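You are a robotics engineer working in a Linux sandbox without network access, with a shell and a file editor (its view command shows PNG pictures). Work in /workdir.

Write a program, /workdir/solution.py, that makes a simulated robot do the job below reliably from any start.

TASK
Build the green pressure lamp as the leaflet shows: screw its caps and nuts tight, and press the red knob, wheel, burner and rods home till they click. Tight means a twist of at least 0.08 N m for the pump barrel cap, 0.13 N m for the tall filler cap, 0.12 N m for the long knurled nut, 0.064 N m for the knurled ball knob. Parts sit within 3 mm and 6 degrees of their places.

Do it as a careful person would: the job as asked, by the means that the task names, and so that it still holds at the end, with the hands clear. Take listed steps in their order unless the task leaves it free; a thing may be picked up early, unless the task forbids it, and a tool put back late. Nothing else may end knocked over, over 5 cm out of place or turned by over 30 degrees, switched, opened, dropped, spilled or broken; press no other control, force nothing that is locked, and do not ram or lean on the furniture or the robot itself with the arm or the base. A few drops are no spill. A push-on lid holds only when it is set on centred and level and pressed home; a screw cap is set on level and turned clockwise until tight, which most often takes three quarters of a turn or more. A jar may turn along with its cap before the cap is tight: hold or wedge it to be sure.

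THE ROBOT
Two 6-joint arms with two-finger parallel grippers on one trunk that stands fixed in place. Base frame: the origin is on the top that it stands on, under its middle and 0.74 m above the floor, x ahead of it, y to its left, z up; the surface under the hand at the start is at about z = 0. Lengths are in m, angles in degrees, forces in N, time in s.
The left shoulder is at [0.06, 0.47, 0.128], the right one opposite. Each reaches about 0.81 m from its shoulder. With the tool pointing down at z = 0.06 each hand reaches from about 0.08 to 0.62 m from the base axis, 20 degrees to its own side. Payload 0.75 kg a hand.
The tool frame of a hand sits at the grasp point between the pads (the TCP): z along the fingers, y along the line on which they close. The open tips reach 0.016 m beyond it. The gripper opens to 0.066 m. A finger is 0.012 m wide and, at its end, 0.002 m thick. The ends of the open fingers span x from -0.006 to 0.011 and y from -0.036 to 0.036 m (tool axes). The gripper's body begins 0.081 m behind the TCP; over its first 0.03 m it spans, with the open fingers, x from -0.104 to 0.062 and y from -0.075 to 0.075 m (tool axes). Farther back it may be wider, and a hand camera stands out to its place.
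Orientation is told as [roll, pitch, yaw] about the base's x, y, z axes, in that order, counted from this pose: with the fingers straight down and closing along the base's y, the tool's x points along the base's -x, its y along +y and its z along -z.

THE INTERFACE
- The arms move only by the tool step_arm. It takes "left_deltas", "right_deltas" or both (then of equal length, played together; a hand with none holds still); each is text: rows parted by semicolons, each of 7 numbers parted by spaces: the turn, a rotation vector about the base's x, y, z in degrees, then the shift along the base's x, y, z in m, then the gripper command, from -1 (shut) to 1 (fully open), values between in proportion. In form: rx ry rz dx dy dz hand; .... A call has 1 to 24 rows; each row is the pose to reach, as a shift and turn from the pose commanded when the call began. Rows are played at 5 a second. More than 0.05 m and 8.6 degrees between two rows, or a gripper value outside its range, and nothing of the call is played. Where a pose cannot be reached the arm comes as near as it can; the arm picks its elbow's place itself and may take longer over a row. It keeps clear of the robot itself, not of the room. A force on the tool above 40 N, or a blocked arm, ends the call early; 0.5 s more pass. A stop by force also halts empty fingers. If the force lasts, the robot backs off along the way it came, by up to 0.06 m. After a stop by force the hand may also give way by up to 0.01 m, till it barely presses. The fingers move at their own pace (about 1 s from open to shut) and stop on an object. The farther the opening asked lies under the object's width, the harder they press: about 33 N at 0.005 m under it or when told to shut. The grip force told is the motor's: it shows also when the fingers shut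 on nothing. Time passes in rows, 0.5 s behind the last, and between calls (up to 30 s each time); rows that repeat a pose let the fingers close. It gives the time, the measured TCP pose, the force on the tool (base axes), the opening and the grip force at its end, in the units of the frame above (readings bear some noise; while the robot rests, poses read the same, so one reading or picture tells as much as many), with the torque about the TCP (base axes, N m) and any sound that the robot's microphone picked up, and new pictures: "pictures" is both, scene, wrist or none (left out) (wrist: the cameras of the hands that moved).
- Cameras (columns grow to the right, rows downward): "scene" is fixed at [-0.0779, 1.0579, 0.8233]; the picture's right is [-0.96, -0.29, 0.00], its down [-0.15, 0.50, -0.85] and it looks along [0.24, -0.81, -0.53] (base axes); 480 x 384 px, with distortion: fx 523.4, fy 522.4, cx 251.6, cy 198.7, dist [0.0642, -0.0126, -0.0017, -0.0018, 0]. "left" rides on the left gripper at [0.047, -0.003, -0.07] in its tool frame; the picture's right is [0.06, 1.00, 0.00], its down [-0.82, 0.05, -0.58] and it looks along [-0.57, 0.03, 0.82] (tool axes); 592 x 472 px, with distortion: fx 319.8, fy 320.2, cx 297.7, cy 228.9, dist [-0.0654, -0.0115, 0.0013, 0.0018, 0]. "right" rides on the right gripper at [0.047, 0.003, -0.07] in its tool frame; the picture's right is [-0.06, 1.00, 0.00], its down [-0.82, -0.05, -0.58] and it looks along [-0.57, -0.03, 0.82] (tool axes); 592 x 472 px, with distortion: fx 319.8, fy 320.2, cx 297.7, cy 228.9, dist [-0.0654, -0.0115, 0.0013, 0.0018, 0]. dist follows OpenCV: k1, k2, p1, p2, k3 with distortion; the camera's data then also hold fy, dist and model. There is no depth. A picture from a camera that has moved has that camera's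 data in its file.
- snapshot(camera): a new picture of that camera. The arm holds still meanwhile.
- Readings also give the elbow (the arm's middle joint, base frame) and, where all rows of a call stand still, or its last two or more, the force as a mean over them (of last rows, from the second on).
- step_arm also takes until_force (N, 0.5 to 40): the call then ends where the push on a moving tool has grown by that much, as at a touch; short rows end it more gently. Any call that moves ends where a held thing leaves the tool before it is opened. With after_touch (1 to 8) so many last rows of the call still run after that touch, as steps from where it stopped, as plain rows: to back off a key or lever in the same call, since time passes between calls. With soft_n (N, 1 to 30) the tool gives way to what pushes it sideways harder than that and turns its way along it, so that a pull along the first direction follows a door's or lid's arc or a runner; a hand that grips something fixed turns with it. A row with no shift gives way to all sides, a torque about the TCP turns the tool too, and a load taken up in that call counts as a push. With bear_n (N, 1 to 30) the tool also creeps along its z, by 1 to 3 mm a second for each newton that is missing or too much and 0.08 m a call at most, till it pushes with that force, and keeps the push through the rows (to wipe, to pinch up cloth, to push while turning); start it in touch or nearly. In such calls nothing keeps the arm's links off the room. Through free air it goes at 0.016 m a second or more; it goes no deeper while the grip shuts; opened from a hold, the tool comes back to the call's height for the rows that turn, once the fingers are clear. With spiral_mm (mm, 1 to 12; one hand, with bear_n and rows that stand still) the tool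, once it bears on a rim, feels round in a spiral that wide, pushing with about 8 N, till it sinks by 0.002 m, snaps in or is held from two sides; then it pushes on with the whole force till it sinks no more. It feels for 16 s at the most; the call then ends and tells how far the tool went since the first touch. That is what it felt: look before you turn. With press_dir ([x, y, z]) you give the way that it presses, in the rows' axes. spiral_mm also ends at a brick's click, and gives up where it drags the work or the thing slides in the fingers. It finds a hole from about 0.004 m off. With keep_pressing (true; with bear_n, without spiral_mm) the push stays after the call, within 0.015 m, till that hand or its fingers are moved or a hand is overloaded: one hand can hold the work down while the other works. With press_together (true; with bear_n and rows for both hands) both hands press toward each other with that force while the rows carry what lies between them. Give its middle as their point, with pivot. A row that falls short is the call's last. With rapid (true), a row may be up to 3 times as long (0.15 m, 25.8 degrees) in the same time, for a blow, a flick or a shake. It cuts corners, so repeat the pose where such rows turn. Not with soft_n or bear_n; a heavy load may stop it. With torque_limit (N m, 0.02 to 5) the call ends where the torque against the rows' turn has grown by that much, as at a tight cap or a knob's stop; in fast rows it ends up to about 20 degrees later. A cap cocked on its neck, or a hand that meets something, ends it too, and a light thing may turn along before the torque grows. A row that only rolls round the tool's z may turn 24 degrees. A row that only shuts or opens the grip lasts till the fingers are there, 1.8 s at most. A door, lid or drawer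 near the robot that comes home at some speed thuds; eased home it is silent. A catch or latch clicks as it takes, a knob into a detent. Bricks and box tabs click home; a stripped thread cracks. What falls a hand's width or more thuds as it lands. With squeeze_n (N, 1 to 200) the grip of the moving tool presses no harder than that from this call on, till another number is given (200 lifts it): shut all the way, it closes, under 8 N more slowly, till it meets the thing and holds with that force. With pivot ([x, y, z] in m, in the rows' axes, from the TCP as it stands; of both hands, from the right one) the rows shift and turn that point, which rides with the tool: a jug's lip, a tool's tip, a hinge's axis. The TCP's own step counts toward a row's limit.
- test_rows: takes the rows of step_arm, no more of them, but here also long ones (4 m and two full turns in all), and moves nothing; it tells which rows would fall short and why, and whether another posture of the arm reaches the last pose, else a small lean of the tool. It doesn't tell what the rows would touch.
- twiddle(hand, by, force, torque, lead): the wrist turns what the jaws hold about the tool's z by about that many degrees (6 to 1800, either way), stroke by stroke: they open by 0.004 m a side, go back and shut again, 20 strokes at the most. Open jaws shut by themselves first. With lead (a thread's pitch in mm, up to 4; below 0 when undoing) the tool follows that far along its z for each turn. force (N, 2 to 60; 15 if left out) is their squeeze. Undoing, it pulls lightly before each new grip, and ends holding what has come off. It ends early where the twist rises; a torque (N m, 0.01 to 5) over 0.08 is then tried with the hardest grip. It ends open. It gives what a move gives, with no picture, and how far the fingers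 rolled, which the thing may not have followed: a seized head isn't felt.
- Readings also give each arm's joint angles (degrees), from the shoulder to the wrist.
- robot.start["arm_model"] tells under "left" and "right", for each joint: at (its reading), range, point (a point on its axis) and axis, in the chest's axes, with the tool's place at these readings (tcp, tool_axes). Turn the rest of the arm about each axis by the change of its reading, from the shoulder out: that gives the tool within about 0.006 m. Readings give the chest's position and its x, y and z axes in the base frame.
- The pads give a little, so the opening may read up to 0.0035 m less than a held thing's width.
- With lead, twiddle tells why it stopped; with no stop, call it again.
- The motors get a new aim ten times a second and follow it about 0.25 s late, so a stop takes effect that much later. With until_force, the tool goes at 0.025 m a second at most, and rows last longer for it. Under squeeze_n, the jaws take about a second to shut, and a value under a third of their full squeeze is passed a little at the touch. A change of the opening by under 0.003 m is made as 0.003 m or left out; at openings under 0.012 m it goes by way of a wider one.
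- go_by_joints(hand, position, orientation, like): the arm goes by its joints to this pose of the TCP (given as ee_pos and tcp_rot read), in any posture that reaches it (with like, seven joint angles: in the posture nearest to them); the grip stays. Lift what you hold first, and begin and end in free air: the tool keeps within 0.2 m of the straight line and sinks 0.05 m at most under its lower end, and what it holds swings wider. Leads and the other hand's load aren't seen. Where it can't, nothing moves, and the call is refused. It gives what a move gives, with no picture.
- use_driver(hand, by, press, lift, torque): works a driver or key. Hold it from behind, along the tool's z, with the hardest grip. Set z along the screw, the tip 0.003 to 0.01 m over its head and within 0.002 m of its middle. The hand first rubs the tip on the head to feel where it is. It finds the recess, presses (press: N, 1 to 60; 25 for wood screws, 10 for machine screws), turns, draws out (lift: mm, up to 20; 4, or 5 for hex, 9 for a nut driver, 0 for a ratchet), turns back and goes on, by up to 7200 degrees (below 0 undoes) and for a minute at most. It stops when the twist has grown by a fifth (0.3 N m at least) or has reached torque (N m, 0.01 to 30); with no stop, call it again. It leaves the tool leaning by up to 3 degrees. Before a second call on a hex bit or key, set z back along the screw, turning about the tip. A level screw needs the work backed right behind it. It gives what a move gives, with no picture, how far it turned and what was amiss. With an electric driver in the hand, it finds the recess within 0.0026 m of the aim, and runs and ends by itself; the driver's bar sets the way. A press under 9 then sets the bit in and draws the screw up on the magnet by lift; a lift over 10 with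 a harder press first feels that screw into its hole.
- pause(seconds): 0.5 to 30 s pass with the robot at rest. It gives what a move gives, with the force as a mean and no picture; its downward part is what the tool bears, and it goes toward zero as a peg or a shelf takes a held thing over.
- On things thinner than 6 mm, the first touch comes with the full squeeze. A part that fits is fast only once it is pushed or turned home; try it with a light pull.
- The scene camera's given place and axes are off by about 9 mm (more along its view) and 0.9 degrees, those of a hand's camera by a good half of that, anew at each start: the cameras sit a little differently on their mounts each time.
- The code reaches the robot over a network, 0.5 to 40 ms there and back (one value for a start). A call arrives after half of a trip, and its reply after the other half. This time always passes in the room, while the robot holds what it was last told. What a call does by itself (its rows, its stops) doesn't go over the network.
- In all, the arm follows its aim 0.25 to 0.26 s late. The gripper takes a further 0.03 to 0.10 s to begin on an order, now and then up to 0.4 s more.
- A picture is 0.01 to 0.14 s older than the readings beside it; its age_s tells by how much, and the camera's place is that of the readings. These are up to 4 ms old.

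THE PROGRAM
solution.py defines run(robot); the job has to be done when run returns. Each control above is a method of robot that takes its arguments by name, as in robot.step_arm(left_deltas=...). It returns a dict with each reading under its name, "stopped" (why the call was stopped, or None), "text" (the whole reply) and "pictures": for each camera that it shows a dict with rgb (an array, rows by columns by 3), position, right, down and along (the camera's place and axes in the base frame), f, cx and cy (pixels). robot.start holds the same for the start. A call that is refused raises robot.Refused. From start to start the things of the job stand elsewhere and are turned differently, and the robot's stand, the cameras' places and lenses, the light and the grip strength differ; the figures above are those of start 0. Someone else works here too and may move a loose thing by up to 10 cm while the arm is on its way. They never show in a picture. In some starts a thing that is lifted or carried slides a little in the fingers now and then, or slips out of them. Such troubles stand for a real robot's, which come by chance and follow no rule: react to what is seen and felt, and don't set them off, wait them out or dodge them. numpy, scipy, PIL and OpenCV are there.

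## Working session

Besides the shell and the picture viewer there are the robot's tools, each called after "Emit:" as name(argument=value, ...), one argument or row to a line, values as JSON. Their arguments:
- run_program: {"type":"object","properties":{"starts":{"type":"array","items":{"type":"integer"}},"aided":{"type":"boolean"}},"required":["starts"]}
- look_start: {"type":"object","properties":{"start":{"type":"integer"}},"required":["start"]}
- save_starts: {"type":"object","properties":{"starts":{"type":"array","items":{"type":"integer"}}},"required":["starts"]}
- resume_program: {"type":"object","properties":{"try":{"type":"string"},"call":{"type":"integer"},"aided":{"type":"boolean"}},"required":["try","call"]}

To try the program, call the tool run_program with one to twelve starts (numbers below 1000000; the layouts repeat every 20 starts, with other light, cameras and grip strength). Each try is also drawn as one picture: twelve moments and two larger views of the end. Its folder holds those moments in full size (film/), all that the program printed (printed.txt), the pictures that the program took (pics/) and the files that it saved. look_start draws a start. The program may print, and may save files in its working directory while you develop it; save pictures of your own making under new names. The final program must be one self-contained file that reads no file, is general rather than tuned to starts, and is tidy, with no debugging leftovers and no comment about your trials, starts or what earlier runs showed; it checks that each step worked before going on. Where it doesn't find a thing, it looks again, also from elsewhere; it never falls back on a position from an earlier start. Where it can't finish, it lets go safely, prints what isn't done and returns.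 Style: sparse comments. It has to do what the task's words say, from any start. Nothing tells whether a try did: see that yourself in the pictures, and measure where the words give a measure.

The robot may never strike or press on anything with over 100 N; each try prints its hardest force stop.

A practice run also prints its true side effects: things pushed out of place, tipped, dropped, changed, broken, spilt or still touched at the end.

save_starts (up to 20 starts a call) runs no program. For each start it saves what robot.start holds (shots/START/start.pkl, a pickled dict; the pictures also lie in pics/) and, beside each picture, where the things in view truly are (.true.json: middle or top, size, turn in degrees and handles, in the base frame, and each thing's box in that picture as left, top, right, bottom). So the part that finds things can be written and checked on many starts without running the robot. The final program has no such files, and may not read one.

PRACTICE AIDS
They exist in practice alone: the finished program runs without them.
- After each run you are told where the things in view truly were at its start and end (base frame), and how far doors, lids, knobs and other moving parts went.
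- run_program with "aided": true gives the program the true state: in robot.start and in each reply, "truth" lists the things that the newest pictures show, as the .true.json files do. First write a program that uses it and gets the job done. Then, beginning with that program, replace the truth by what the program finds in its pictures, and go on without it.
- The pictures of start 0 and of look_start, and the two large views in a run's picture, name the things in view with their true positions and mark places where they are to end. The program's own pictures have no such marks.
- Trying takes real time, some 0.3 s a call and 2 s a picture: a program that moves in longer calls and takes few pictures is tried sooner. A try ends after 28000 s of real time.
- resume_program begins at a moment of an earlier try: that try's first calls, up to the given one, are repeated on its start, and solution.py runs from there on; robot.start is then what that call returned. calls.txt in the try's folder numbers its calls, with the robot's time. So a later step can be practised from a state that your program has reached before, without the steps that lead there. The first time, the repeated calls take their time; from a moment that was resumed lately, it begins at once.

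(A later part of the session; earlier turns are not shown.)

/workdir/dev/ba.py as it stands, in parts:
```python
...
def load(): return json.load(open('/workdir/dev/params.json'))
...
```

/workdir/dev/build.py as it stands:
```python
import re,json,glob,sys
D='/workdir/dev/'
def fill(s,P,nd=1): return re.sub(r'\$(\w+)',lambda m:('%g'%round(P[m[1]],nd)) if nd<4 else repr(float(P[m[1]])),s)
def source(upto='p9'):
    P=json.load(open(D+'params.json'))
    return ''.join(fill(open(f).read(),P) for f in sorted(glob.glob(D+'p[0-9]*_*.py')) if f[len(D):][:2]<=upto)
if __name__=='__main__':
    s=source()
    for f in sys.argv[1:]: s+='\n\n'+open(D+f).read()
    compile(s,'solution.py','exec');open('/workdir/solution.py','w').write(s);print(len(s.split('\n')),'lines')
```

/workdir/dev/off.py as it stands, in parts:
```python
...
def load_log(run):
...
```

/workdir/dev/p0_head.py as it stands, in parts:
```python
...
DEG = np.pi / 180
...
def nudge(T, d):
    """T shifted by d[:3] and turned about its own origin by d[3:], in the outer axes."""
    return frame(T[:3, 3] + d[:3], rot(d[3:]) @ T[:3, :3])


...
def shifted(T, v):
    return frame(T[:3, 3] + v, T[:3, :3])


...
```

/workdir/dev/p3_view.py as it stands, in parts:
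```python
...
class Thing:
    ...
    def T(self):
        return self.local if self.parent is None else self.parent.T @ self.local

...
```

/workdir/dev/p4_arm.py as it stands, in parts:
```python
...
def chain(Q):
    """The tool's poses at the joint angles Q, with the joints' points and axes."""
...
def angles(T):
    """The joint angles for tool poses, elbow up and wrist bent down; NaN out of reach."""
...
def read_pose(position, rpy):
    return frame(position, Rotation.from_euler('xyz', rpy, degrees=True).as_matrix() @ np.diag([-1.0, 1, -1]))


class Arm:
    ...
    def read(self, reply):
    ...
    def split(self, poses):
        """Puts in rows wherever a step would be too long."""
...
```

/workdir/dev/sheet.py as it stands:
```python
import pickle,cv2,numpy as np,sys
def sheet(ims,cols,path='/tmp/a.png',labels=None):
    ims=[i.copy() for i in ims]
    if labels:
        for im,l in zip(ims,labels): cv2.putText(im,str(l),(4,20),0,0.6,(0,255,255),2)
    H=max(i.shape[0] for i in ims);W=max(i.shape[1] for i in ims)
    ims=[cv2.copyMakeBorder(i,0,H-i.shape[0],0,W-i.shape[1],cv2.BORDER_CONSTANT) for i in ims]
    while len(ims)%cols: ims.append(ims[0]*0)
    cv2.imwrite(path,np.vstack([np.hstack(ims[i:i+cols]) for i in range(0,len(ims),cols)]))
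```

Emit:
run_program(
  starts=[11,12,15,18],
)

```text
start 11: the program ran to its end; ended at 77 s after 47 calls; force stops 0; side effects: none; picture: runs/009_start11/film.png
truly, at the start (base frame, m): leather-cupped plunger middle [0.3, -0.345, 0.045], turned -90.0 degrees; fuel strainer middle [0.325, -0.42, 0.023], turned 14.0 degrees; perforated collar middle [0.255, 0.125, 0.035], turned -90.0 degrees; burner plate middle [0.42, 0.145, 0.029], turned -90.0 degrees; brass heat baffle middle [0.255, 0.232, 0.027], turned -90.0 degrees; straight generator middle [0.3, -0.285, 0.057], turned -90.0 degrees; clean glass globe middle [0.415, -0.222, 0.062], turned 180.0 degrees; frame top ring middle [0.42, 0.3, 0.027], turned -90.0 degrees; green enamel hood middle [0.455, -0.375, 0.039], turned -31.0 degrees; pump barrel cap middle [0.259, -0.308, 0.019], turned -18.0 degrees; red pump knob middle [0.337, -0.343, 0.02], turned -20.0 degrees; tall filler cap middle [0.225, -0.262, 0.023], turned -90.0 degrees; black valve handwheel middle [0.209, -0.428, 0.019], turned -123.0 degrees; long knurled nut middle [0.102, -0.231, 0.01], turned -24.0 degrees; twin-mantle burner middle [0.292, -0.2, 0.094], turned -90.0 degrees; frame rod middle [0.215, 0.31, 0.059], turned -90.0 degrees
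truly, at the end (base frame, m): leather-cupped plunger middle [0.3, -0.345, 0.045], turned -90.0 degrees; fuel strainer middle [0.325, -0.42, 0.023], turned 14.0 degrees; perforated collar middle [0.255, 0.125, 0.035], turned -90.0 degrees; burner plate middle [0.42, 0.145, 0.029], turned -90.0 degrees; brass heat baffle middle [0.255, 0.232, 0.027], turned -90.0 degrees; straight generator middle [0.3, -0.285, 0.057], turned -90.0 degrees; clean glass globe middle [0.415, -0.222, 0.062], turned 180.0 degrees; frame top ring middle [0.42, 0.3, 0.027], turned -90.0 degrees; green enamel hood middle [0.455, -0.375, 0.039], turned -31.0 degrees; pump barrel cap middle [0.259, -0.308, 0.019], turned -18.0 degrees; red pump knob middle [0.337, -0.343, 0.02], turned -20.0 degrees; tall filler cap middle [0.225, -0.262, 0.023], turned -90.0 degrees; black valve handwheel middle [0.209, -0.428, 0.019], turned -123.0 degrees; long knurled nut middle [0.102, -0.231, 0.01], turned -24.0 degrees; twin-mantle burner middle [0.28, -0.201, 0.092], turned -105.0 degrees; frame rod middle [0.215, 0.31, 0.059], turned -90.0 degrees

start 12: the program ran to its end; ended at 76 s after 47 calls; force stops 0; side effects: gl globe is still touched; picture: runs/009_start12/film.png
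truly, at the start (base frame, m): leather-cupped plunger middle [0.3, -0.345, 0.045], turned -90.0 degrees; fuel strainer middle [0.284, -0.38, 0.023], turned -129.0 degrees; perforated collar middle [0.298, 0.119, 0.035], turned 86.0 degrees; burner plate middle [0.42, 0.145, 0.029], turned -90.0 degrees; brass heat baffle middle [0.255, 0.232, 0.027], turned -90.0 degrees; straight generator middle [0.3, -0.285, 0.057], turned -90.0 degrees; clean glass globe middle [0.433, -0.218, 0.062], turned -78.0 degrees; frame top ring middle [0.42, 0.3, 0.027], turned -90.0 degrees; green enamel hood middle [0.413, -0.389, 0.039], turned 127.0 degrees; pump barrel cap middle [0.225, -0.313, 0.019], turned -90.0 degrees; red pump knob middle [0.265, -0.295, 0.02], turned -99.0 degrees; tall filler cap middle [0.225, -0.262, 0.023], turned -90.0 degrees; black valve handwheel middle [0.211, -0.394, 0.019], turned -6.0 degrees; long knurled nut middle [0.181, -0.124, 0.022], turned 69.0 degrees; twin-mantle burner middle [0.288, -0.181, 0.032], turned 103.0 degrees; frame rod middle [0.215, 0.31, 0.059], turned -90.0 degrees
truly, at the end (base frame, m): leather-cupped plunger middle [0.3, -0.345, 0.045], turned -90.0 degrees; fuel strainer middle [0.284, -0.38, 0.023], turned -129.0 degrees; perforated collar middle [0.298, 0.119, 0.035], turned 86.0 degrees; burner plate middle [0.42, 0.145, 0.029], turned -90.0 degrees; straight generator middle [0.3, -0.285, 0.057], turned -90.0 degrees; clean glass globe middle [0.44, -0.216, 0.062], turned -77.0 degrees; frame top ring middle [0.42, 0.3, 0.027], turned -90.0 degrees; green enamel hood middle [0.413, -0.389, 0.039], turned 127.0 degrees; pump barrel cap middle [0.225, -0.313, 0.019], turned -90.0 degrees; red pump knob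 middle [0.265, -0.295, 0.02], turned -99.0 degrees; tall filler cap middle [0.225, -0.262, 0.023], turned -90.0 degrees; black valve handwheel middle [0.211, -0.394, 0.019], turned -6.0 degrees; long knurled nut middle [0.181, -0.124, 0.022], turned 69.0 degrees; twin-mantle burner middle [0.288, -0.181, 0.032], turned 103.0 degrees; frame rod middle [0.215, 0.31, 0.059], turned -90.0 degrees; frame rod middle [0.248, 0.355, 0.059], turned -90.0 degrees

start 15: the program ran to its end; ended at 73 s after 48 calls; force stops 0; side effects: none; picture: runs/009_start15/film.png
truly, at the start (base frame, m): leather-cupped plunger middle [0.3, -0.345, 0.045], turned -90.0 degrees; fuel strainer middle [0.264, -0.409, 0.023], turned -114.0 degrees; perforated collar middle [0.255, 0.125, 0.035], turned -90.0 degrees; burner plate middle [0.42, 0.145, 0.029], turned -90.0 degrees; brass heat baffle middle [0.255, 0.232, 0.027], turned -90.0 degrees; straight generator middle [0.3, -0.285, 0.057], turned -90.0 degrees; clean glass globe middle [0.43, -0.2, 0.062], turned -90.0 degrees; frame top ring middle [0.42, 0.3, 0.027], turned -90.0 degrees; green enamel hood middle [0.42, -0.396, 0.039], turned 166.0 degrees; pump barrel cap middle [0.338, -0.269, 0.019], turned -97.0 degrees; red pump knob middle [0.225, -0.364, 0.02], turned -90.0 degrees; tall filler cap middle [0.225, -0.262, 0.023], turned -90.0 degrees; black valve handwheel middle [0.226, -0.326, 0.019], turned 91.0 degrees; long knurled nut middle [0.141, -0.238, 0.011], turned 171.0 degrees; twin-mantle burner middle [0.292, -0.2, 0.094], turned -90.0 degrees; frame rod middle [0.215, 0.31, 0.059], turned -90.0 degrees
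truly, at the end (base frame, m): leather-cupped plunger middle [0.3, -0.345, 0.045], turned -90.0 degrees; fuel strainer middle [0.264, -0.409, 0.023], turned -114.0 degrees; perforated collar middle [0.255, 0.125, 0.035], turned -90.0 degrees; burner plate middle [0.42, 0.145, 0.029], turned -90.0 degrees; brass heat baffle middle [0.255, 0.232, 0.027], turned -90.0 degrees; straight generator middle [0.3, -0.285, 0.057], turned -90.0 degrees; clean glass globe middle [0.43, -0.2, 0.062], turned -90.0 degrees; frame top ring middle [0.42, 0.3, 0.027], turned -90.0 degrees; green enamel hood middle [0.42, -0.396, 0.039], turned 166.0 degrees; pump barrel cap middle [0.338, -0.269, 0.019], turned -97.0 degrees; red pump knob middle [0.225, -0.364, 0.02], turned -90.0 degrees; tall filler cap middle [0.225, -0.262, 0.023], turned -90.0 degrees; black valve handwheel middle [0.226, -0.326, 0.019], turned 91.0 degrees; long knurled nut middle [0.141, -0.238, 0.011], turned 171.0 degrees; twin-mantle burner middle [0.28, -0.215, 0.091], turned -79.0 degrees; frame rod middle [0.215, 0.31, 0.059], turned -90.0 degrees

start 18: the program ran to its end; ended at 86 s after 57 calls; force stops 0; side effects: none; picture: runs/009_start18/film.png
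truly, at the start (base frame, m): leather-cupped plunger middle [0.3, -0.345, 0.045], turned -90.0 degrees; fuel strainer middle [0.345, -0.277, 0.023], turned 177.0 degrees; perforated collar middle [0.248, 0.115, 0.035], turned 0.0 degrees; burner plate middle [0.42, 0.145, 0.029], turned -90.0 degrees; brass heat baffle middle [0.255, 0.232, 0.027], turned -90.0 degrees; straight generator middle [0.3, -0.285, 0.057], turned -90.0 degrees; clean glass globe middle [0.43, -0.2, 0.062], turned -90.0 degrees; frame top ring middle [0.42, 0.3, 0.027], turned -90.0 degrees; green enamel hood middle [0.432, -0.389, 0.039], turned -86.0 degrees; pump barrel cap middle [0.225, -0.343, 0.019], turned -33.0 degrees; red pump knob middle [0.272, -0.42, 0.02], turned 98.0 degrees; tall filler cap middle [0.222, -0.279, 0.023], turned -15.0 degrees; black valve handwheel middle [0.225, -0.415, 0.019], turned -90.0 degrees; long knurled nut middle [0.134, -0.305, 0.011], turned -94.0 degrees; twin-mantle burner middle [0.28, -0.174, 0.032], turned 130.0 degrees; frame rod middle [0.215, 0.31, 0.059], turned -90.0 degrees
truly, at the end (base frame, m): leather-cupped plunger middle [0.3, -0.345, 0.045], turned -90.0 degrees; fuel strainer middle [0.345, -0.277, 0.023], turned 177.0 degrees; perforated collar middle [0.248, 0.115, 0.035], turned 0.0 degrees; burner plate middle [0.42, 0.145, 0.029], turned -90.0 degrees; straight generator middle [0.3, -0.285, 0.057], turned -90.0 degrees; clean glass globe middle [0.43, -0.2, 0.062], turned -90.0 degrees; frame top ring middle [0.42, 0.3, 0.027], turned -90.0 degrees; green enamel hood middle [0.432, -0.389, 0.039], turned -86.0 degrees; pump barrel cap middle [0.225, -0.343, 0.019], turned -33.0 degrees; red pump knob middle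 [0.272, -0.42, 0.02], turned 98.0 degrees; tall filler cap middle [0.222, -0.279, 0.023], turned -15.0 degrees; black valve handwheel middle [0.225, -0.415, 0.019], turned -90.0 degrees; long knurled nut middle [0.134, -0.305, 0.011], turned -94.0 degrees; twin-mantle burner middle [0.28, -0.174, 0.032], turned 130.0 degrees; frame rod middle [0.248, 0.355, 0.059], turned -90.0 degrees; frame rod middle [0.281, 0.31, 0.059], turned -90.0 degrees
```

```bash
cd /workdir/runs; for s in 11 12 15 18; do echo == $s; grep -v '  fit' 009_start$s/out.txt | tr '\n' ';' | cut -c1-900; echo; grep fit 009_start$s/out.txt | awk '{printf "%s:", $4; for(i=5;i<=NF;i++) if($i ~ /^[01]\.[0-9][0-9]$/) printf "%s ", $i}'; echo; done; cd ../dev; python - <<'E'
exec(open('/workdir/dev/off.py').read())
d,calls,fits=load_log('009_start11')
for n,(a,k,r) in calls.items():
    if a=='step_arm' and n<30: print(n,list(k)[0][0],np.array(r['right_ee_pos'])-[.31,-.03,0],r['right_tcp_rot'],end=' | ')
E
```

```text
== 11
26/33 SURVEY collar:1 globe:1 hood:3 burner:1 pump cap:0 knob:1 strainer:MISSING wheel:MISSING filler cap:1 nut:1 ball:(-152.7 -95.2 0.2|-2.0 -0.3 0.0);28/48 SCAN burner 28;30/52 SCAN burner 30;32/54 SCAN burner 32;34/56 SCAN burner 34;37/64 SCAN ball 37;39/67 SCAN ball 39;41/70 SCAN ball 41;43/74 SCAN ball 43;46/77 SCAN nut 46;46/77 REFUSED step_arm the rows must be a list of 1 to 24 entries;46/77 Traceback (most recent call last):;  File "solution.py", line 1276, in run;    try: f(REC);         ~^^^^^;  File "solution.py", line 1296, in run;    try: aim(arm, apply(t.T, Z * h * MM), way, 38, far);         ~~~^^^^^^^^^^^^^^^^^^^^^^^^^^^^^^^^^^^^^^^^^^^;  File "solution.py", line 1186, in aim;    visit(arm, Q, 2 * norm(lines - wish, axis=1) + 2 * np.abs(distance / far - 1) + 0.3 * np.abs(roll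));    ~~~~~^^^^^^^^^^^^^^^^^^^^^^^^^^^^^^^^^^^^^^^^^^^^^^^^^^^^^^^^^^^^^^^^^^^^^^^^^^^^^^^^^^^^^^

3:0.76 3:0.58 6:0.79 6:0.60 8:0.60 10:0.57 12:0.58 14:0.63 16:0.62 18:0.64 20:0.57 22:0.58 24:0.70 26:0.66 28:0.57 28:0.45 30:0.57 30:0.42 32:0.55 32:0.48 34:0.52 34:0.45 37:0.58 37:0.00 39:0.44 39:0.63 41:0.35 41:0.35 41:0.35 41:0.35 41:0.35 41:0.35 41:0.58 43:0.44 43:0.61 46:0.52 46:0.56 
== 12
26/33 SURVEY collar:1 globe:1 hood:3 burner:5 pump cap:0 knob:0 strainer:1 wheel:0 filler cap:1 nut:1 ball:(-159.6 -55.9 0.5|-0.9 -0.7 -0.0);28/47 SCAN burner 28;30/51 SCAN burner 30;32/54 SCAN burner 32;34/58 SCAN burner 34;37/64 SCAN ball 37;39/66 SCAN ball 39;41/71 SCAN ball 41;43/73 SCAN ball 43;46/76 SCAN nut 46;46/76 REFUSED step_arm the rows must be a list of 1 to 24 entries;46/76 Traceback (most recent call last):;  File "solution.py", line 1276, in run;    try: f(REC);         ~^^^^^;  File "solution.py", line 1296, in run;    try: aim(arm, apply(t.T, Z * h * MM), way, 38, far);         ~~~^^^^^^^^^^^^^^^^^^^^^^^^^^^^^^^^^^^^^^^^^^^;  File "solution.py", line 1186, in aim;    visit(arm, Q, 2 * norm(lines - wish, axis=1) + 2 * np.abs(distance / far - 1) + 0.3 * np.abs(roll));    ~~~~~^^^^^^^^^^^^^^^^^^^^^^^^^^^^^^^^^^^^^^^^^^^^^^^^^^^^^^^^^^^^^^^^^^^^^^^^^^^^^^^^^^^^^^^^^^^^^^;  

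3:0.68 3:0.59 6:0.76 6:0.59 8:0.59 10:0.58 12:0.56 14:0.62 16:0.65 18:0.66 20:0.59 22:0.62 24:0.73 26:0.63 28:0.57 28:0.42 30:0.58 30:0.42 32:0.57 32:0.47 34:0.54 34:0.46 37:0.53 37:0.00 39:0.52 39:0.00 41:0.49 41:0.00 43:0.55 43:0.54 46:0.46 46:0.00 
== 15
26/34 SURVEY collar:1 globe:2 hood:3 burner:1 pump cap:1 knob:0 strainer:0 wheel:0 filler cap:0 nut:0 ball:(-2.7 -65.8 11.9|0.6 -0.1 -0.0);28/47 SCAN burner 28;30/52 SCAN burner 30;32/54 SCAN burner 32;34/56 SCAN burner 34;37/64 SCAN ball 37;39/65 SCAN ball 39;41/66 SCAN ball 41;43/68 SCAN ball 43;45/69 SCAN nut 45;47/72 SCAN nut 47;47/72 REFUSED step_arm the rows must be a list of 1 to 24 entries;47/72 Traceback (most recent call last):;  File "solution.py", line 1276, in run;    try: f(REC);         ~^^^^^;  File "solution.py", line 1296, in run;    try: aim(arm, apply(t.T, Z * h * MM), way, 38, far);         ~~~^^^^^^^^^^^^^^^^^^^^^^^^^^^^^^^^^^^^^^^^^^^;  File "solution.py", line 1186, in aim;    visit(arm, Q, 2 * norm(lines - wish, axis=1) + 2 * np.abs(distance / far - 1) + 0.3 * np.abs(roll));    ~~~~~^^^^^^^^^^^^^^^^^^^^^^^^^^^^^^^^^^^^^^^^^^^^^^^^^^^^^^^^^^^^^^^^^^^^^^^^^^^^^^^^^

3:0.72 3:0.57 6:0.78 6:0.61 8:0.60 10:0.55 12:0.57 14:0.59 16:0.59 18:0.62 20:0.54 22:0.58 24:0.68 26:0.66 28:0.55 28:0.44 30:0.57 30:0.40 32:0.55 32:0.47 34:0.53 34:0.45 37:0.54 37:0.00 39:0.55 39:0.00 41:0.55 41:0.00 43:0.55 43:0.00 45:0.55 45:0.00 47:0.47 47:0.00 
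== 18
26/33 SURVEY collar:0 globe:1 hood:3 burner:1 pump cap:1 knob:1 strainer:0 wheel:MISSING filler cap:1 nut:1 ball:MISSING;28/44 SCAN burner 28;30/49 SCAN burner 30;32/52 SCAN burner 32;34/55 SCAN burner 34;37/60 SCAN nut 37;39/64 SCAN nut 39;41/68 SCAN nut 41;43/72 SCAN nut 43;46/80 SCAN strainer 46;48/82 SCAN strainer 48;50/82 SCAN hood 50;52/83 SCAN hood 52;54/84 SCAN hood 54;56/85 SCAN hood 56;57/86 END wall 168 cpu 12;

3:0.71 3:0.60 6:0.73 6:0.60 8:0.63 10:0.60 12:0.60 14:0.60 16:0.62 18:0.64 20:0.54 22:0.50 24:0.68 26:0.64 28:0.52 28:0.36 30:0.58 30:0.43 32:0.56 32:0.38 34:0.53 34:0.44 37:0.54 37:0.57 39:0.51 39:0.52 41:0.58 41:0.56 43:0.56 43:0.69 46:0.60 46:0.64 48:0.65 48:0.43 50:0.66 50:0.75 52:0.65 52:0.75 54:0.65 54:0.75 56:0.64 56:0.75 
1 l [-0.02 -0.27  0.32] [-0.3, 0.3, 0.0] | 4 r [-0.06 -0.13  0.25] [-0.2, -17.6, 60.1] | 7 l [-0.06 -0.13  0.25] [-0.2, -17.5, 60.2] | 9 l [-0.06 -0.13  0.25] [-0.1, -17.6, 60.2] | 11 l [-0.06 -0.13  0.25] [-0.1, -17.6, 60.2] | 13 r [-0.16 -0.17  0.23] [-0.3, -10.2, 78.9] | 15 r [-0.13 -0.28  0.23] [10.4, -2.8, 75.9] | 17 r [-0.   -0.21  0.23] [-2.6, -9.4, 109.4] | 19 r [-0.03 -0.2   0.22] [0.7, -12.6, 34.1] | 21 r [ 0.01 -0.3   0.22] [0.6, -16.6, 4.0] | 23 r [-0.08 -0.33  0.23] [1.2, -5.1, 19.0] | 25 r [-0.12 -0.25  0.22] [1.2, -11.4, -40.6] | 27 r [-0.08 -0.19  0.18] [-0.8, -34.7, 19.9] | 29 r [-0.02 -0.24  0.18] [-4.8, -36.2, 79.8] | 
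```

View /workdir/runs/009_start12/film.png

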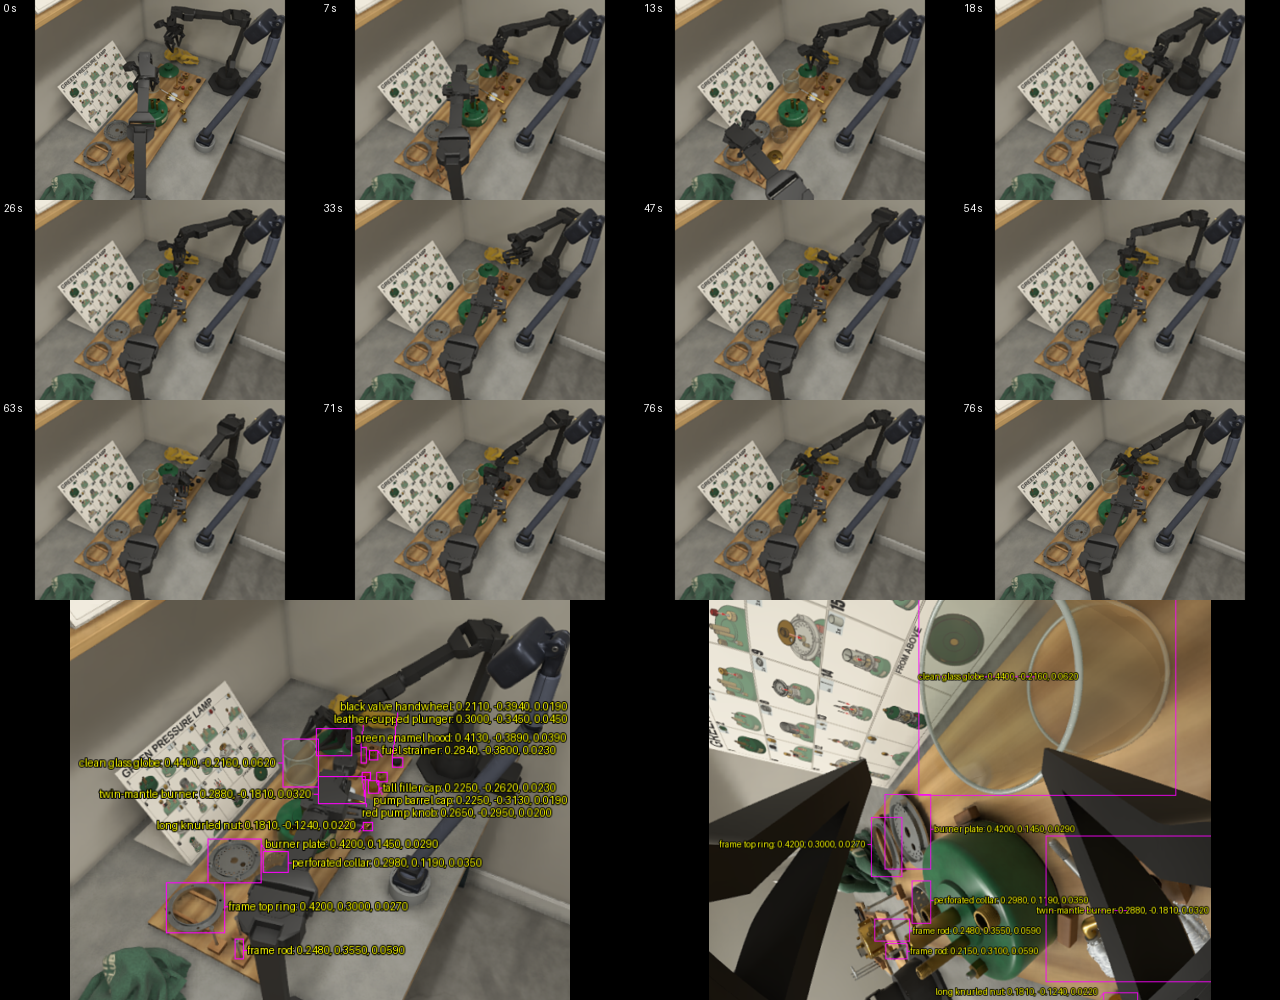

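```bash
cd /workdir/dev; python - <<'E'
exec(open('/workdir/dev/off.py').read())
for run in('009_start12','009_start11'):
  d,calls,fits=load_log(run)
  for n,(a,k,r) in calls.items():
    if a=='step_arm' and n>24: 
        R=np.array([[float(v) for v in x.split()] for x in list(k.values())[0].split(';')])
        print(n,len(R),r['clock'],np.array(r['right_ee_pos'])-[.31,-.03,0],r['right_joint angles'],r['right_force'],r['stopped'],[l for l in r['text'].split('\n') if ':' not in l[:22] and 'allow' not in l])
f=open(d+'/log.pkl','rb')
while 1:
    a,b,c=pickle.load(f)
    if isinstance(c,str): print(np.array([[float(v) for v in x.split()] for x in list(b.values())[0].split(';')])[:,:6]*[1,1,1,1e3,1e3,1e3]);break
E
```

```text
25 15 33.4 [-0.11 -0.25  0.22] [66.8, -22.7, 0.0, 115.8, -14.7, 90.1, 110.9] [-1.2, -5.2, -3.4] None []
27 12 46.7 [-0.09 -0.19  0.16] [76.7, -17.4, 0.0, 128.2, -35.2, 62.5, 92.6] [0.4, -0.2, 3.3] None ["right hand out of reach, approached as far as the arm can: row 9 (row 9: the arm would meet the robot's body; short by 0.011 m and 6.0 degrees)"]
29 20 51.3 [-0.03 -0.25  0.15] [32.8, -27.8, 0.0, 136.6, 17.0, 44.1, -34.5] [5.4, 3.9, 1.3] None []
31 12 54.3 [ 0.02 -0.23  0.16] [28.7, -6.6, 0.0, 112.9, 18.8, 67.1, -80.5] [-6.4, -2.6, -2.9] None []
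33 13 57.6 [ 0.05 -0.19  0.14] [27.9, 17.7, 0.0, 86.8, 22.5, 92.0, -121.6] [-7.2, -3.9, -1.7] None []
35 23 63.0 [-0.07 -0.13  0.12] [76.6, 4.2, 0.0, 110.9, -31.6, 72.1, 52.7] [0.2, 2.3, 2.8] None []
36 8 63.8 [-0.07 -0.13  0.12] [76.7, 4.2, 0.0, 111.0, -31.7, 72.0, 52.9] [0.9, 2.7, 2.8] None ["right hand out of reach, approached as far as the arm can: row 1 (row 1: the arm would meet the robot's body; short by 0.016 m and 5.0 degrees)"]
38 8 66.0 [-0.06 -0.13  0.12] [72.5, 5.8, 0.0, 109.0, -28.3, 71.5, 30.7] [2.1, 7.8, 0.5] None []
40 20 70.7 [-0.02 -0.15  0.1 ] [49.2, -9.4, 0.0, 131.3, 8.8, 27.3, -82.2] [0.0, 1.4, 4.0] None []
42 14 73.1 [ 0.04 -0.18  0.13] [32.8, -9.8, 0.0, 133.8, 54.7, 21.7, -175.2] [-2.5, -1.1, -2.3] None ['right hand out of reach, approached as far as the arm can: row 9 (row 9: joint 6 at its end (1 is at the shoulder); short by 0.006 m and 3.0 degrees)']
44 24 74.8 [ 0.08 -0.19  0.16] [30.8, -9.8, 0.0, 131.5, 63.6, 14.9, -175.5] [-4.6, -1.4, -0.3] None ['right hand out of reach, approached as far as the arm can: row 4 (row 4: joint 6 at its end (1 is at the shoulder); short by 0.031 m and 7.0 degrees)']
45 14 76.2 [ 0.08 -0.18  0.15] [37.2, -10.0, 0.0, 132.4, 9.9, 4.6, -114.1] [5.9, 2.7, 3.9] None ["right hand out of reach, approached as far as the arm can: row 3 (row 3: the arm can't take that pose from this posture; short by 0.006 m and 7.0 degrees)"]
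25 13 33.4 [-0.12 -0.25  0.22] [65.3, -24.4, 0.0, 116.8, -11.2, 89.6, 105.9] [-1.7, -5.1, -3.2] None []
27 12 47.5 [-0.08 -0.19  0.18] [74.3, -23.2, 0.0, 128.9, -33.7, 58.0, 68.7] [0.5, 0.8, 2.9] None []
29 18 51.7 [-0.02 -0.24  0.18] [24.5, -26.3, 0.0, 131.4, 32.9, 53.2, -68.7] [7.1, 2.2, 1.3] None []
31 10 54.4 [ 0.03 -0.23  0.18] [17.8, 0.2, 0.0, 105.5, 35.3, 81.4, -113.0] [-6.0, -2.1, -1.7] None []
33 7 56.4 [ 0.06 -0.2   0.18] [23.7, 16.5, 0.0, 83.8, 29.1, 98.4, -130.5] [-8.5, -4.1, -2.0] None []
35 20 61.6 [-0.11 -0.18  0.15] [60.5, -1.9, 0.0, 107.6, 0.2, 87.5, -40.6] [0.5, -0.1, 2.8] None []
36 18 63.8 [-0.12 -0.16  0.11] [76.5, 0.6, 0.0, 115.2, -17.4, 73.3, 20.0] [0.7, 1.2, 3.7] None ["right hand out of reach, approached as far as the arm can: row 8 (row 8: the arm would meet the robot's body; short by 0.007 m and 5.0 degrees)"]
38 12 66.8 [-0.1  -0.16  0.12] [70.7, -5.3, 0.0, 119.0, -16.7, 66.2, -30.4] [2.7, 6.5, 0.2] None []
40 14 70.3 [-0.07 -0.17  0.11] [60.6, -9.9, 0.0, 126.7, -9.4, 48.4, -100.1] [1.1, -0.1, 0.1] None []
42 13 73.8 [-0.07 -0.17  0.14] [51.0, -25.2, 0.0, 140.3, 20.5, 27.6, -175.3] [-0.8, -0.3, 3.6] None ['right hand out of reach, approached as far as the arm can: row 12 (row 12: joint 6 at its end (1 is at the shoulder); short by 0.021 m and 1.0 degrees)']
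44 23 74.9 [-0.07 -0.17  0.15] [50.8, -26.0, 0.0, 140.4, 18.2, 26.5, -175.7] [4.7, 4.6, 1.7] None ['right hand out of reach, approached as far as the arm can: row 2 (row 2: joint 6 at its end (1 is at the shoulder); short by 0.01 m and 3.0 degrees)']
45 16 76.7 [-0.08 -0.18  0.15] [76.5, -26.8, 0.0, 144.6, -54.5, 38.7, -70.7] [1.8, -0.7, 2.6] None ["right hand out of reach, approached as far as the arm can: row 6 (row 6: the arm would meet the robot's body; short by 0.003 m and 5.0 degrees)"]
[[ -1.6   -0.55   3.62   3.6    2.43   1.36]
 [ -4.82  -1.9   10.09  10.31   6.13   4.14]
 [ -8.04  -3.24  16.57  17.02   9.83   6.92]
 [-11.26  -4.58  23.04  23.73  13.53   9.7 ]
 [-14.48  -5.92  29.51  30.44  17.23  12.48]
 [-17.7   -7.27  35.98  37.15  20.93  15.26]
 [-21.52  -9.62  42.1   44.89  22.55  19.  ]
 [-25.34 -11.98  48.21  52.63  24.16  22.73]
 [-29.18 -14.36  54.31  60.37  25.78  26.47]
 [-33.02 -16.75  60.4   68.11  27.4   30.21]
 [-36.87 -19.16  66.48  75.84  29.01  33.94]
 [-40.73 -21.59  72.55  83.58  30.63  37.68]
 [-44.6  -24.04  78.6   91.32  32.25  41.41]
 [-48.47 -26.5   84.64  99.06  33.86  45.15]
 [-52.36 -28.99  90.67 106.8   35.48  48.88]
 [-56.87 -31.55  95.42 113.85  34.94  52.8 ]
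 [-61.41 -34.14 100.12 120.89  34.4   56.73]
 [-66.01 -36.75 104.77 127.93  33.86  60.65]
 [-70.65 -39.4  109.36 134.98  33.32  64.57]
 [-70.77 -40.18 109.34 134.34  32.98  64.52]
 [-66.55 -38.94 105.5  127.64  33.42  61.04]
 [-62.02 -37.44 101.25 120.46  33.69  57.32]
 [-57.56 -35.88  96.92 113.36  33.74  53.69]
 [-53.18 -34.29  92.53 106.36  33.55  50.16]
 [-48.87 -32.66  88.09  99.49  33.15  46.73]
 [-44.63 -31.01  83.6   92.74  32.54  43.4 ]
 [-40.45 -29.35  79.06  86.13  31.73  40.18]
 [-36.32 -27.67  74.48  79.66  30.73  37.06]
 [-32.23 -25.99  69.87  73.34  29.55  34.05]
 [-28.18 -24.29  65.23  67.18  28.22  31.15]
 [-24.16 -22.59  60.57  61.19  26.72  28.35]
 [-20.08 -20.83  59.78  43.93  19.64  27.37]
 [-19.75 -19.    62.83  21.34   5.24  15.28]
 [-19.71 -17.81  64.9    7.67  -6.2    7.13]
 [-19.76 -17.22  65.95   1.34 -12.46   3.03]]
```

```bash
cd /workdir/dev; python - <<'E'
exec(open('/workdir/dev/off.py').read())
import re
for run in('009_start12','009_start11','009_start15','009_start18'):
  d,calls,fits=load_log(run);cmd=None
  for n,(a,k,r) in calls.items():
    if a=='go_by_joints' and k['hand']=='right': cmd=shifted(read_pose(k['position'],k['orientation']),-np.array([.06,-.47,.128]))
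    if a=='step_arm' and 'right_deltas' in k and cmd is not None:
        R=np.array([[float(v) for v in x.split()] for x in list(k.values())[0].split(';')])
        Ts=[nudge(cmd,np.r_[x[3:6],x[:3]*DEG]) for x in R];cmd=Ts[-1]
        m=re.search(r'row (\d+): (.*?);',r['text'])
        if m:
            for i in (int(m[1])-2,int(m[1])-1):
                q=angles(Ts[i]);T,p,_=chain(q);print(run,n,i+1,q/DEG,'elbow',p[2]+[.06,-.47,.128],'wrist',p[3]+[.06,-.47,.128],'tcp',T[:3,3]+[.06,-.47,.128],'x',T[:3,0],m[2][-12:])
        if n>24 and m is None or m: print('    end err',n,(angles(cmd)/DEG-np.array(r['right_joint angles'])[[0,1,3,4,5,6]]))
E
```

```text
    end err 25 [ 0.37  0.02 -0.73 -0.37  0.15  0.46]
009_start12 27 8 [ 76.83 -17.37 128.29 -35.42  62.31  92.82] elbow [ 0.05 -0.5   0.43] wrist [ 0.12 -0.23  0.32] tcp [ 0.22 -0.22  0.16] x [-0.84  0.03 -0.54] robot's body
009_start12 27 9 [ 78.1  -16.69 129.88 -38.05  58.78  90.53] elbow [ 0.05 -0.5   0.43] wrist [ 0.11 -0.23  0.31] tcp [ 0.22 -0.21  0.15] x [-0.82 -0.07 -0.57] robot's body
    end err 27 [  3.85   2.01   4.77  -7.97 -10.59  -6.55]
    end err 29 [ -0.66   3.48   2.37  15.75  -3.67 -31.04]
    end err 31 [  1.71   6.56  -3.25   5.28   2.84 -18.97]
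    end err 33 [  4.1    7.62  -7.4    0.25   5.91 -14.25]
    end err 35 [  0.7    0.39   2.39   1.36 -10.7  -15.52]
009_start12 36 0 [ 98.86   3.65 124.85 -50.15  44.47 100.16] elbow [ 0.05 -0.39  0.42] wrist [ 0.01 -0.16  0.24] tcp [ 0.11 -0.09  0.08] x [-0.67 -0.43 -0.61] robot's body
009_start12 36 1 [ 80.38   4.45 114.94 -33.09  58.98  46.18] elbow [ 0.07 -0.39  0.42] wrist [ 0.12 -0.13  0.28] tcp [ 0.21 -0.13  0.1 ] x [-0.55 -0.78 -0.31] robot's body
    end err 36 [ 22.16  -0.55  13.85 -18.45 -27.53  47.26]
    end err 38 [ 16.99  -5.48  15.12  -1.78 -34.51  32.08]
    end err 40 [ 10.64  13.5   -4.16  37.01  12.04 -13.66]
009_start12 42 8 [  54.63   -1.95  123.64   21.57   40.18 -114.43] elbow [ 0.09 -0.43  0.43] wrist [ 0.24 -0.22  0.27] tcp [ 0.24 -0.14  0.09] x [ 0.9  -0.39 -0.17] he shoulder)
009_start12 42 9 [  55.56   -0.67  122.4    23.9    42.57 -120.5 ] elbow [ 0.09 -0.42  0.43] wrist [ 0.24 -0.21  0.27] tcp [ 0.22 -0.13  0.09] x [ 0.94 -0.29 -0.19] he shoulder)
    end err 42 [ 26.42  14.15 -16.26 -21.6   30.22  31.09]
009_start12 44 3 [  53.37   -1.39  121.15   37.05   45.   -143.46] elbow [ 0.09 -0.43  0.43] wrist [ 0.25 -0.22  0.28] tcp [ 0.22 -0.11  0.11] x [ 0.98 -0.05 -0.2 ] he shoulder)
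009_start12 44 4 [  49.58   -4.18  123.97   38.79   40.52 -145.01] elbow [ 0.08 -0.44  0.43] wrist [ 0.25 -0.24  0.28] tcp [ 0.24 -0.13  0.12] x [ 0.98 -0.14 -0.15] he shoulder)
    end err 44 [ 38.56   4.18  -3.85 -69.06  28.54 167.43]
009_start12 45 2 [ 73.5   -4.14 127.04 -11.84  44.97   9.67] elbow [ 0.07 -0.43  0.43] wrist [ 0.14 -0.19  0.27] tcp [ 0.18 -0.16  0.08] x [-0.3  -0.93 -0.22] this posture
009_start12 45 3 [ 75.58  -3.4  126.73 -15.03  45.74  18.55] elbow [ 0.07 -0.43  0.43] wrist [ 0.13 -0.19  0.27] tcp [ 0.18 -0.16  0.07] x [-0.37 -0.9  -0.23] this posture
    end err 45 [ 59.1   14.    -8.76 -56.8   48.78 221.39]
    end err 25 [-0.03  0.24 -0.83 -0.2   0.29  0.25]
    end err 27 [ 0.28  0.03  0.16 -0.45 -0.44  0.16]
    end err 29 [-0.36 -1.33 -0.14  0.68 -0.06 -0.49]
    end err 31 [-0.24  0.2  -0.91  0.39  0.37 -0.59]
    end err 33 [ 0.22  0.09 -1.04  0.07  0.53 -0.23]
    end err 35 [ 0.67  0.28 -0.12 -0.25 -0.17  0.8 ]
009_start11 36 7 [ 76.36   0.4  115.12 -17.28  73.61  18.88] elbow [ 0.07 -0.41  0.43] wrist [ 0.14 -0.15  0.3 ] tcp [ 0.19 -0.19  0.11] x [-0.45 -0.89  0.07] robot's body
009_start11 36 8 [ 78.65   0.71 116.28 -19.89  71.53  27.76] elbow [ 0.07 -0.41  0.43] wrist [ 0.13 -0.15  0.29] tcp [ 0.18 -0.18  0.1 ] x [-0.52 -0.85  0.  ] robot's body
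    end err 36 [ 22.83   2.87  11.48 -25.89 -20.46  87.68]
    end err 38 [ 10.36  -4.99  16.79   0.51 -38.03  60.46]
    end err 40 [-0.95  8.27  1.54 41.79 -5.8  14.81]
009_start11 42 11 [  58.45   -7.46  129.86   33.66   44.61 -133.57] elbow [ 0.07 -0.45  0.43] wrist [ 0.2  -0.24  0.27] tcp [ 0.17 -0.15  0.1 ] x [ 0.96 -0.11 -0.25] he shoulder)
009_start11 42 12 [  58.24   -5.25  132.4    38.06   40.25 -138.  ] elbow [ 0.08 -0.44  0.43] wrist [ 0.2  -0.24  0.25] tcp [ 0.17 -0.15  0.08] x [ 0.96 -0.12 -0.26] he shoulder)
    end err 42 [ 7.14 21.04 -6.64 19.75 10.49 35.09]
009_start11 44 1 [  58.62   -4.72  133.83   39.05   38.64 -138.22] elbow [ 0.08 -0.44  0.43] wrist [ 0.2  -0.24  0.24] tcp [ 0.16 -0.15  0.07] x [ 0.95 -0.13 -0.27] he shoulder)
009_start11 44 2 [  57.48   -8.65  133.94   35.06   36.87 -140.27] elbow [ 0.07 -0.46  0.43] wrist [ 0.2  -0.25  0.26] tcp [ 0.18 -0.15  0.09] x [ 0.98 -0.09 -0.16] he shoulder)
    end err 44 [ 35.48   7.38   0.91 -29.44  22.65 165.76]
009_start11 45 5 [ 96.98 -15.78 142.13 -20.28  53.    34.2 ] elbow [ 0.06 -0.49  0.43] wrist [ 0.03 -0.25  0.26] tcp [ 0.09 -0.24  0.06] x [-0.24 -0.96 -0.14] robot's body
009_start11 45 6 [ 99.12 -15.21 142.29 -22.09  53.77  43.03] elbow [ 0.06 -0.49  0.43] wrist [ 0.03 -0.25  0.25] tcp [ 0.08 -0.24  0.06] x [-0.33 -0.93 -0.17] robot's body
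    end err 45 [ 41.9   16.69  -0.83  16.15  22.   193.19]
    end err 25 [ 0.21  0.33 -1.04 -0.27  0.13  0.62]
    end err 27 [ 0.48  0.19  0.28 -0.64 -0.44  0.29]
    end err 29 [ 0.09 -1.32  0.04  0.41 -0.43 -0.06]
    end err 31 [-0.39  0.23 -1.02  0.39  0.56 -0.4 ]
    end err 33 [ 0.35 -0.18 -0.98  0.02  0.56 -0.2 ]
    end err 35 [ 0.45  0.03  0.17 -0.42 -0.41  0.29]
    end err 36 [-0.   -0.17  0.4  -0.23 -0.57 -0.11]
    end err 38 [-0.43 -2.16  0.43 -0.04 -0.51 -0.5 ]
    end err 40 [-0.29 -2.02  0.35 -0.23 -0.28  0.1 ]
    end err 42 [ 0.06 -0.15 -0.69 -0.4   0.24  0.18]
009_start15 44 3 [ 75.97  -6.82 140.42 -80.28  28.34  37.  ] elbow [ 0.07 -0.45  0.43] wrist [ 0.12 -0.24  0.23] tcp [ 0.24 -0.15  0.09] x [ 0.39 -0.89 -0.25] robot's body
009_start15 44 4 [ 78.14  -7.37 140.86 -77.71  30.31  42.62] elbow [ 0.06 -0.45  0.43] wrist [ 0.11 -0.24  0.23] tcp [ 0.23 -0.15  0.09] x [ 0.3  -0.9  -0.32] robot's body
    end err 44 [ 31.38 -10.31   7.7   36.91  29.06  82.01]
    end err 46 [ 41.68 -16.05  19.36 -44.58  23.7  162.34]
    end err 25 [ 0.18  0.11 -0.94 -0.2   0.09  0.21]
009_start18 27 7 [ 75.97 -16.85 125.45 -33.61  68.84  92.34] elbow [ 0.05 -0.5   0.43] wrist [ 0.12 -0.22  0.34] tcp [ 0.23 -0.23  0.17] x [-0.85  0.07 -0.52] robot's body
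009_start18 27 8 [ 77.68 -15.98 126.94 -36.28  65.31  90.41] elbow [ 0.05 -0.49  0.43] wrist [ 0.11 -0.22  0.33] tcp [ 0.22 -0.22  0.16] x [-0.83 -0.03 -0.55] robot's body
    end err 27 [  6.03   2.93   5.43  -9.49 -12.67  -6.95]
    end err 29 [  0.52   4.73   3.26  18.67  -6.54 -35.62]
    end err 31 [  3.86   8.89  -3.83   5.87   3.73 -21.83]
    end err 33 [  5.74  10.06  -9.25   1.01   7.4  -16.3 ]
009_start18 35 17 [ 76.02  -1.98 121.2  -11.66  80.44  -9.56] elbow [ 0.07 -0.42  0.43] wrist [ 0.14 -0.17  0.28] tcp [ 0.16 -0.24  0.1 ] x [-0.03 -0.93  0.36] robot's body
009_start18 35 18 [ 79.79  -3.24 123.83 -14.28  79.49  -0.64] elbow [ 0.07 -0.43  0.43] wrist [ 0.11 -0.17  0.28] tcp [ 0.15 -0.25  0.1 ] x [-0.11 -0.93  0.35] robot's body
    end err 35 [ 22.16  -5.06  13.9   -7.88 -13.51  33.47]
009_start18 36 0 [117.54 -15.87 150.16 -40.45  69.89  88.58] elbow [ 0.07 -0.49  0.43] wrist [-0.03 -0.3   0.22] tcp [ 0.1  -0.29  0.07] x [-0.45 -0.77 -0.45] robot's body
009_start18 36 1 [102.44 -10.82 139.63 -29.99  73.73  52.89] elbow [ 0.06 -0.47  0.43] wrist [ 0.01 -0.24  0.25] tcp [ 0.12 -0.28  0.08] x [-0.42 -0.9  -0.06] robot's body
    end err 36 [ 41.04 -11.37  27.06 -20.95 -18.31  78.08]
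    end err 38 [-17.08 -30.51  36.41  28.3  -29.33   3.26]
    end err 40 [-32.96  -1.97  19.2   43.14  -1.01 -26.64]
    end err 42 [-13.98  15.94   3.12  25.95  12.62   3.13]
    end err 44 [ -2.84 -30.52  34.06  18.24 -40.22  27.57]
    end err 45 [ 18.55 -29.74  47.67 -29.9  -47.45  65.2 ]
009_start18 47 4 [ 38.83  -4.76 116.87  -9.54  63.35  23.92] elbow [ 0.09 -0.45  0.43] wrist [ 0.3  -0.27  0.32] tcp [ 0.33 -0.29  0.12] x [-0.94 -0.33 -0.13] he shoulder)
009_start18 47 5 [ 35.83  -1.88 112.34  -4.52  67.98  14.13] elbow [ 0.1  -0.44  0.43] wrist [ 0.33 -0.28  0.32] tcp [ 0.34 -0.28  0.13] x [-0.92 -0.4  -0.04] he shoulder)
    end err 47 [-27.11 -37.65  72.15  44.55 -63.84 -52.15]
009_start18 49 0 [ 11.28 -20.49 130.29  -0.08  44.62  -9.33] elbow [ 0.01 -0.48  0.43] wrist [ 0.29 -0.42  0.33] tcp [ 0.37 -0.41  0.15] x [-0.84 -0.33 -0.43] he shoulder)
009_start18 49 1 [  3.52  -2.32 127.77  42.25  60.68 -70.71] elbow [ 0.11 -0.47  0.43] wrist [ 0.35 -0.45  0.26] tcp [ 0.35 -0.33  0.09] x [-0.63 -0.63 -0.45] he shoulder)
    end err 49 [-18.62 -55.49  73.69   1.22 -80.88  11.37]
009_start18 51 0 [ -16.62    0.74  113.35   34.58   70.91 -111.36] elbow [ 0.12 -0.49  0.43] wrist [ 0.38 -0.57  0.3 ] tcp [ 0.41 -0.46  0.14] x [-0.11 -0.84 -0.53] he shoulder)
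009_start18 51 1 [ 11.51 -19.7  128.95   0.16  44.31 -10.79] elbow [ 0.02 -0.48  0.43] wrist [ 0.29 -0.42  0.33] tcp [ 0.38 -0.4   0.15] x [-0.83 -0.36 -0.44] he shoulder)
    end err 51 [-46.52 -34.56  57.35  36.18 -54.59 -90.36]
009_start18 53 0 [ -12.56   20.04   89.69   27.43   90.02 -127.58] elbow [ 0.21 -0.5   0.39] wrist [ 0.49 -0.57  0.29] tcp [ 0.45 -0.46  0.12] x [ 0.29 -0.78 -0.55] he shoulder)
009_start18 53 1 [ -15.9     0.88  112.53   34.16   70.   -110.  ] elbow [ 0.12 -0.49  0.43] wrist [ 0.39 -0.56  0.31] tcp [ 0.42 -0.46  0.14] x [-0.11 -0.84 -0.52] he shoulder)
    end err 53 [ -42.46  -15.56   34.39   29.43  -35.58 -106.48]
009_start18 55 0 [  -6.89   11.47   91.96   20.22   85.36 -120.86] elbow [ 0.18 -0.48  0.41] wrist [ 0.47 -0.52  0.34] tcp [ 0.45 -0.45  0.15] x [ 0.34 -0.87 -0.37] he shoulder)
009_start18 55 1 [ -11.84   16.68   89.22   27.17   88.83 -126.15] elbow [ 0.2 -0.5  0.4] wrist [ 0.48 -0.56  0.32] tcp [ 0.46 -0.46  0.14] x [ 0.31 -0.8  -0.51] he shoulder)
    end err 55 [ -36.89  -24.13   36.86   22.62  -40.14 -100.56]
009_start18 57 0 [53.08 -7.54 95.19 10.77 72.05 18.37] elbow [ 0.07 -0.45  0.43] wrist [ 0.25 -0.21  0.45] tcp [ 0.27 -0.14  0.26] x [-0.83 -0.49 -0.27] he shoulder)
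009_start18 57 1 [  -5.15   11.64   91.43   19.83   84.15 -117.5 ] elbow [ 0.18 -0.48  0.41] wrist [ 0.47 -0.51  0.34] tcp [ 0.45 -0.44  0.16] x [ 0.31 -0.88 -0.35] he shoulder)
    end err 57 [ 22.88 -43.14  40.39  13.17 -53.45  38.47]
```

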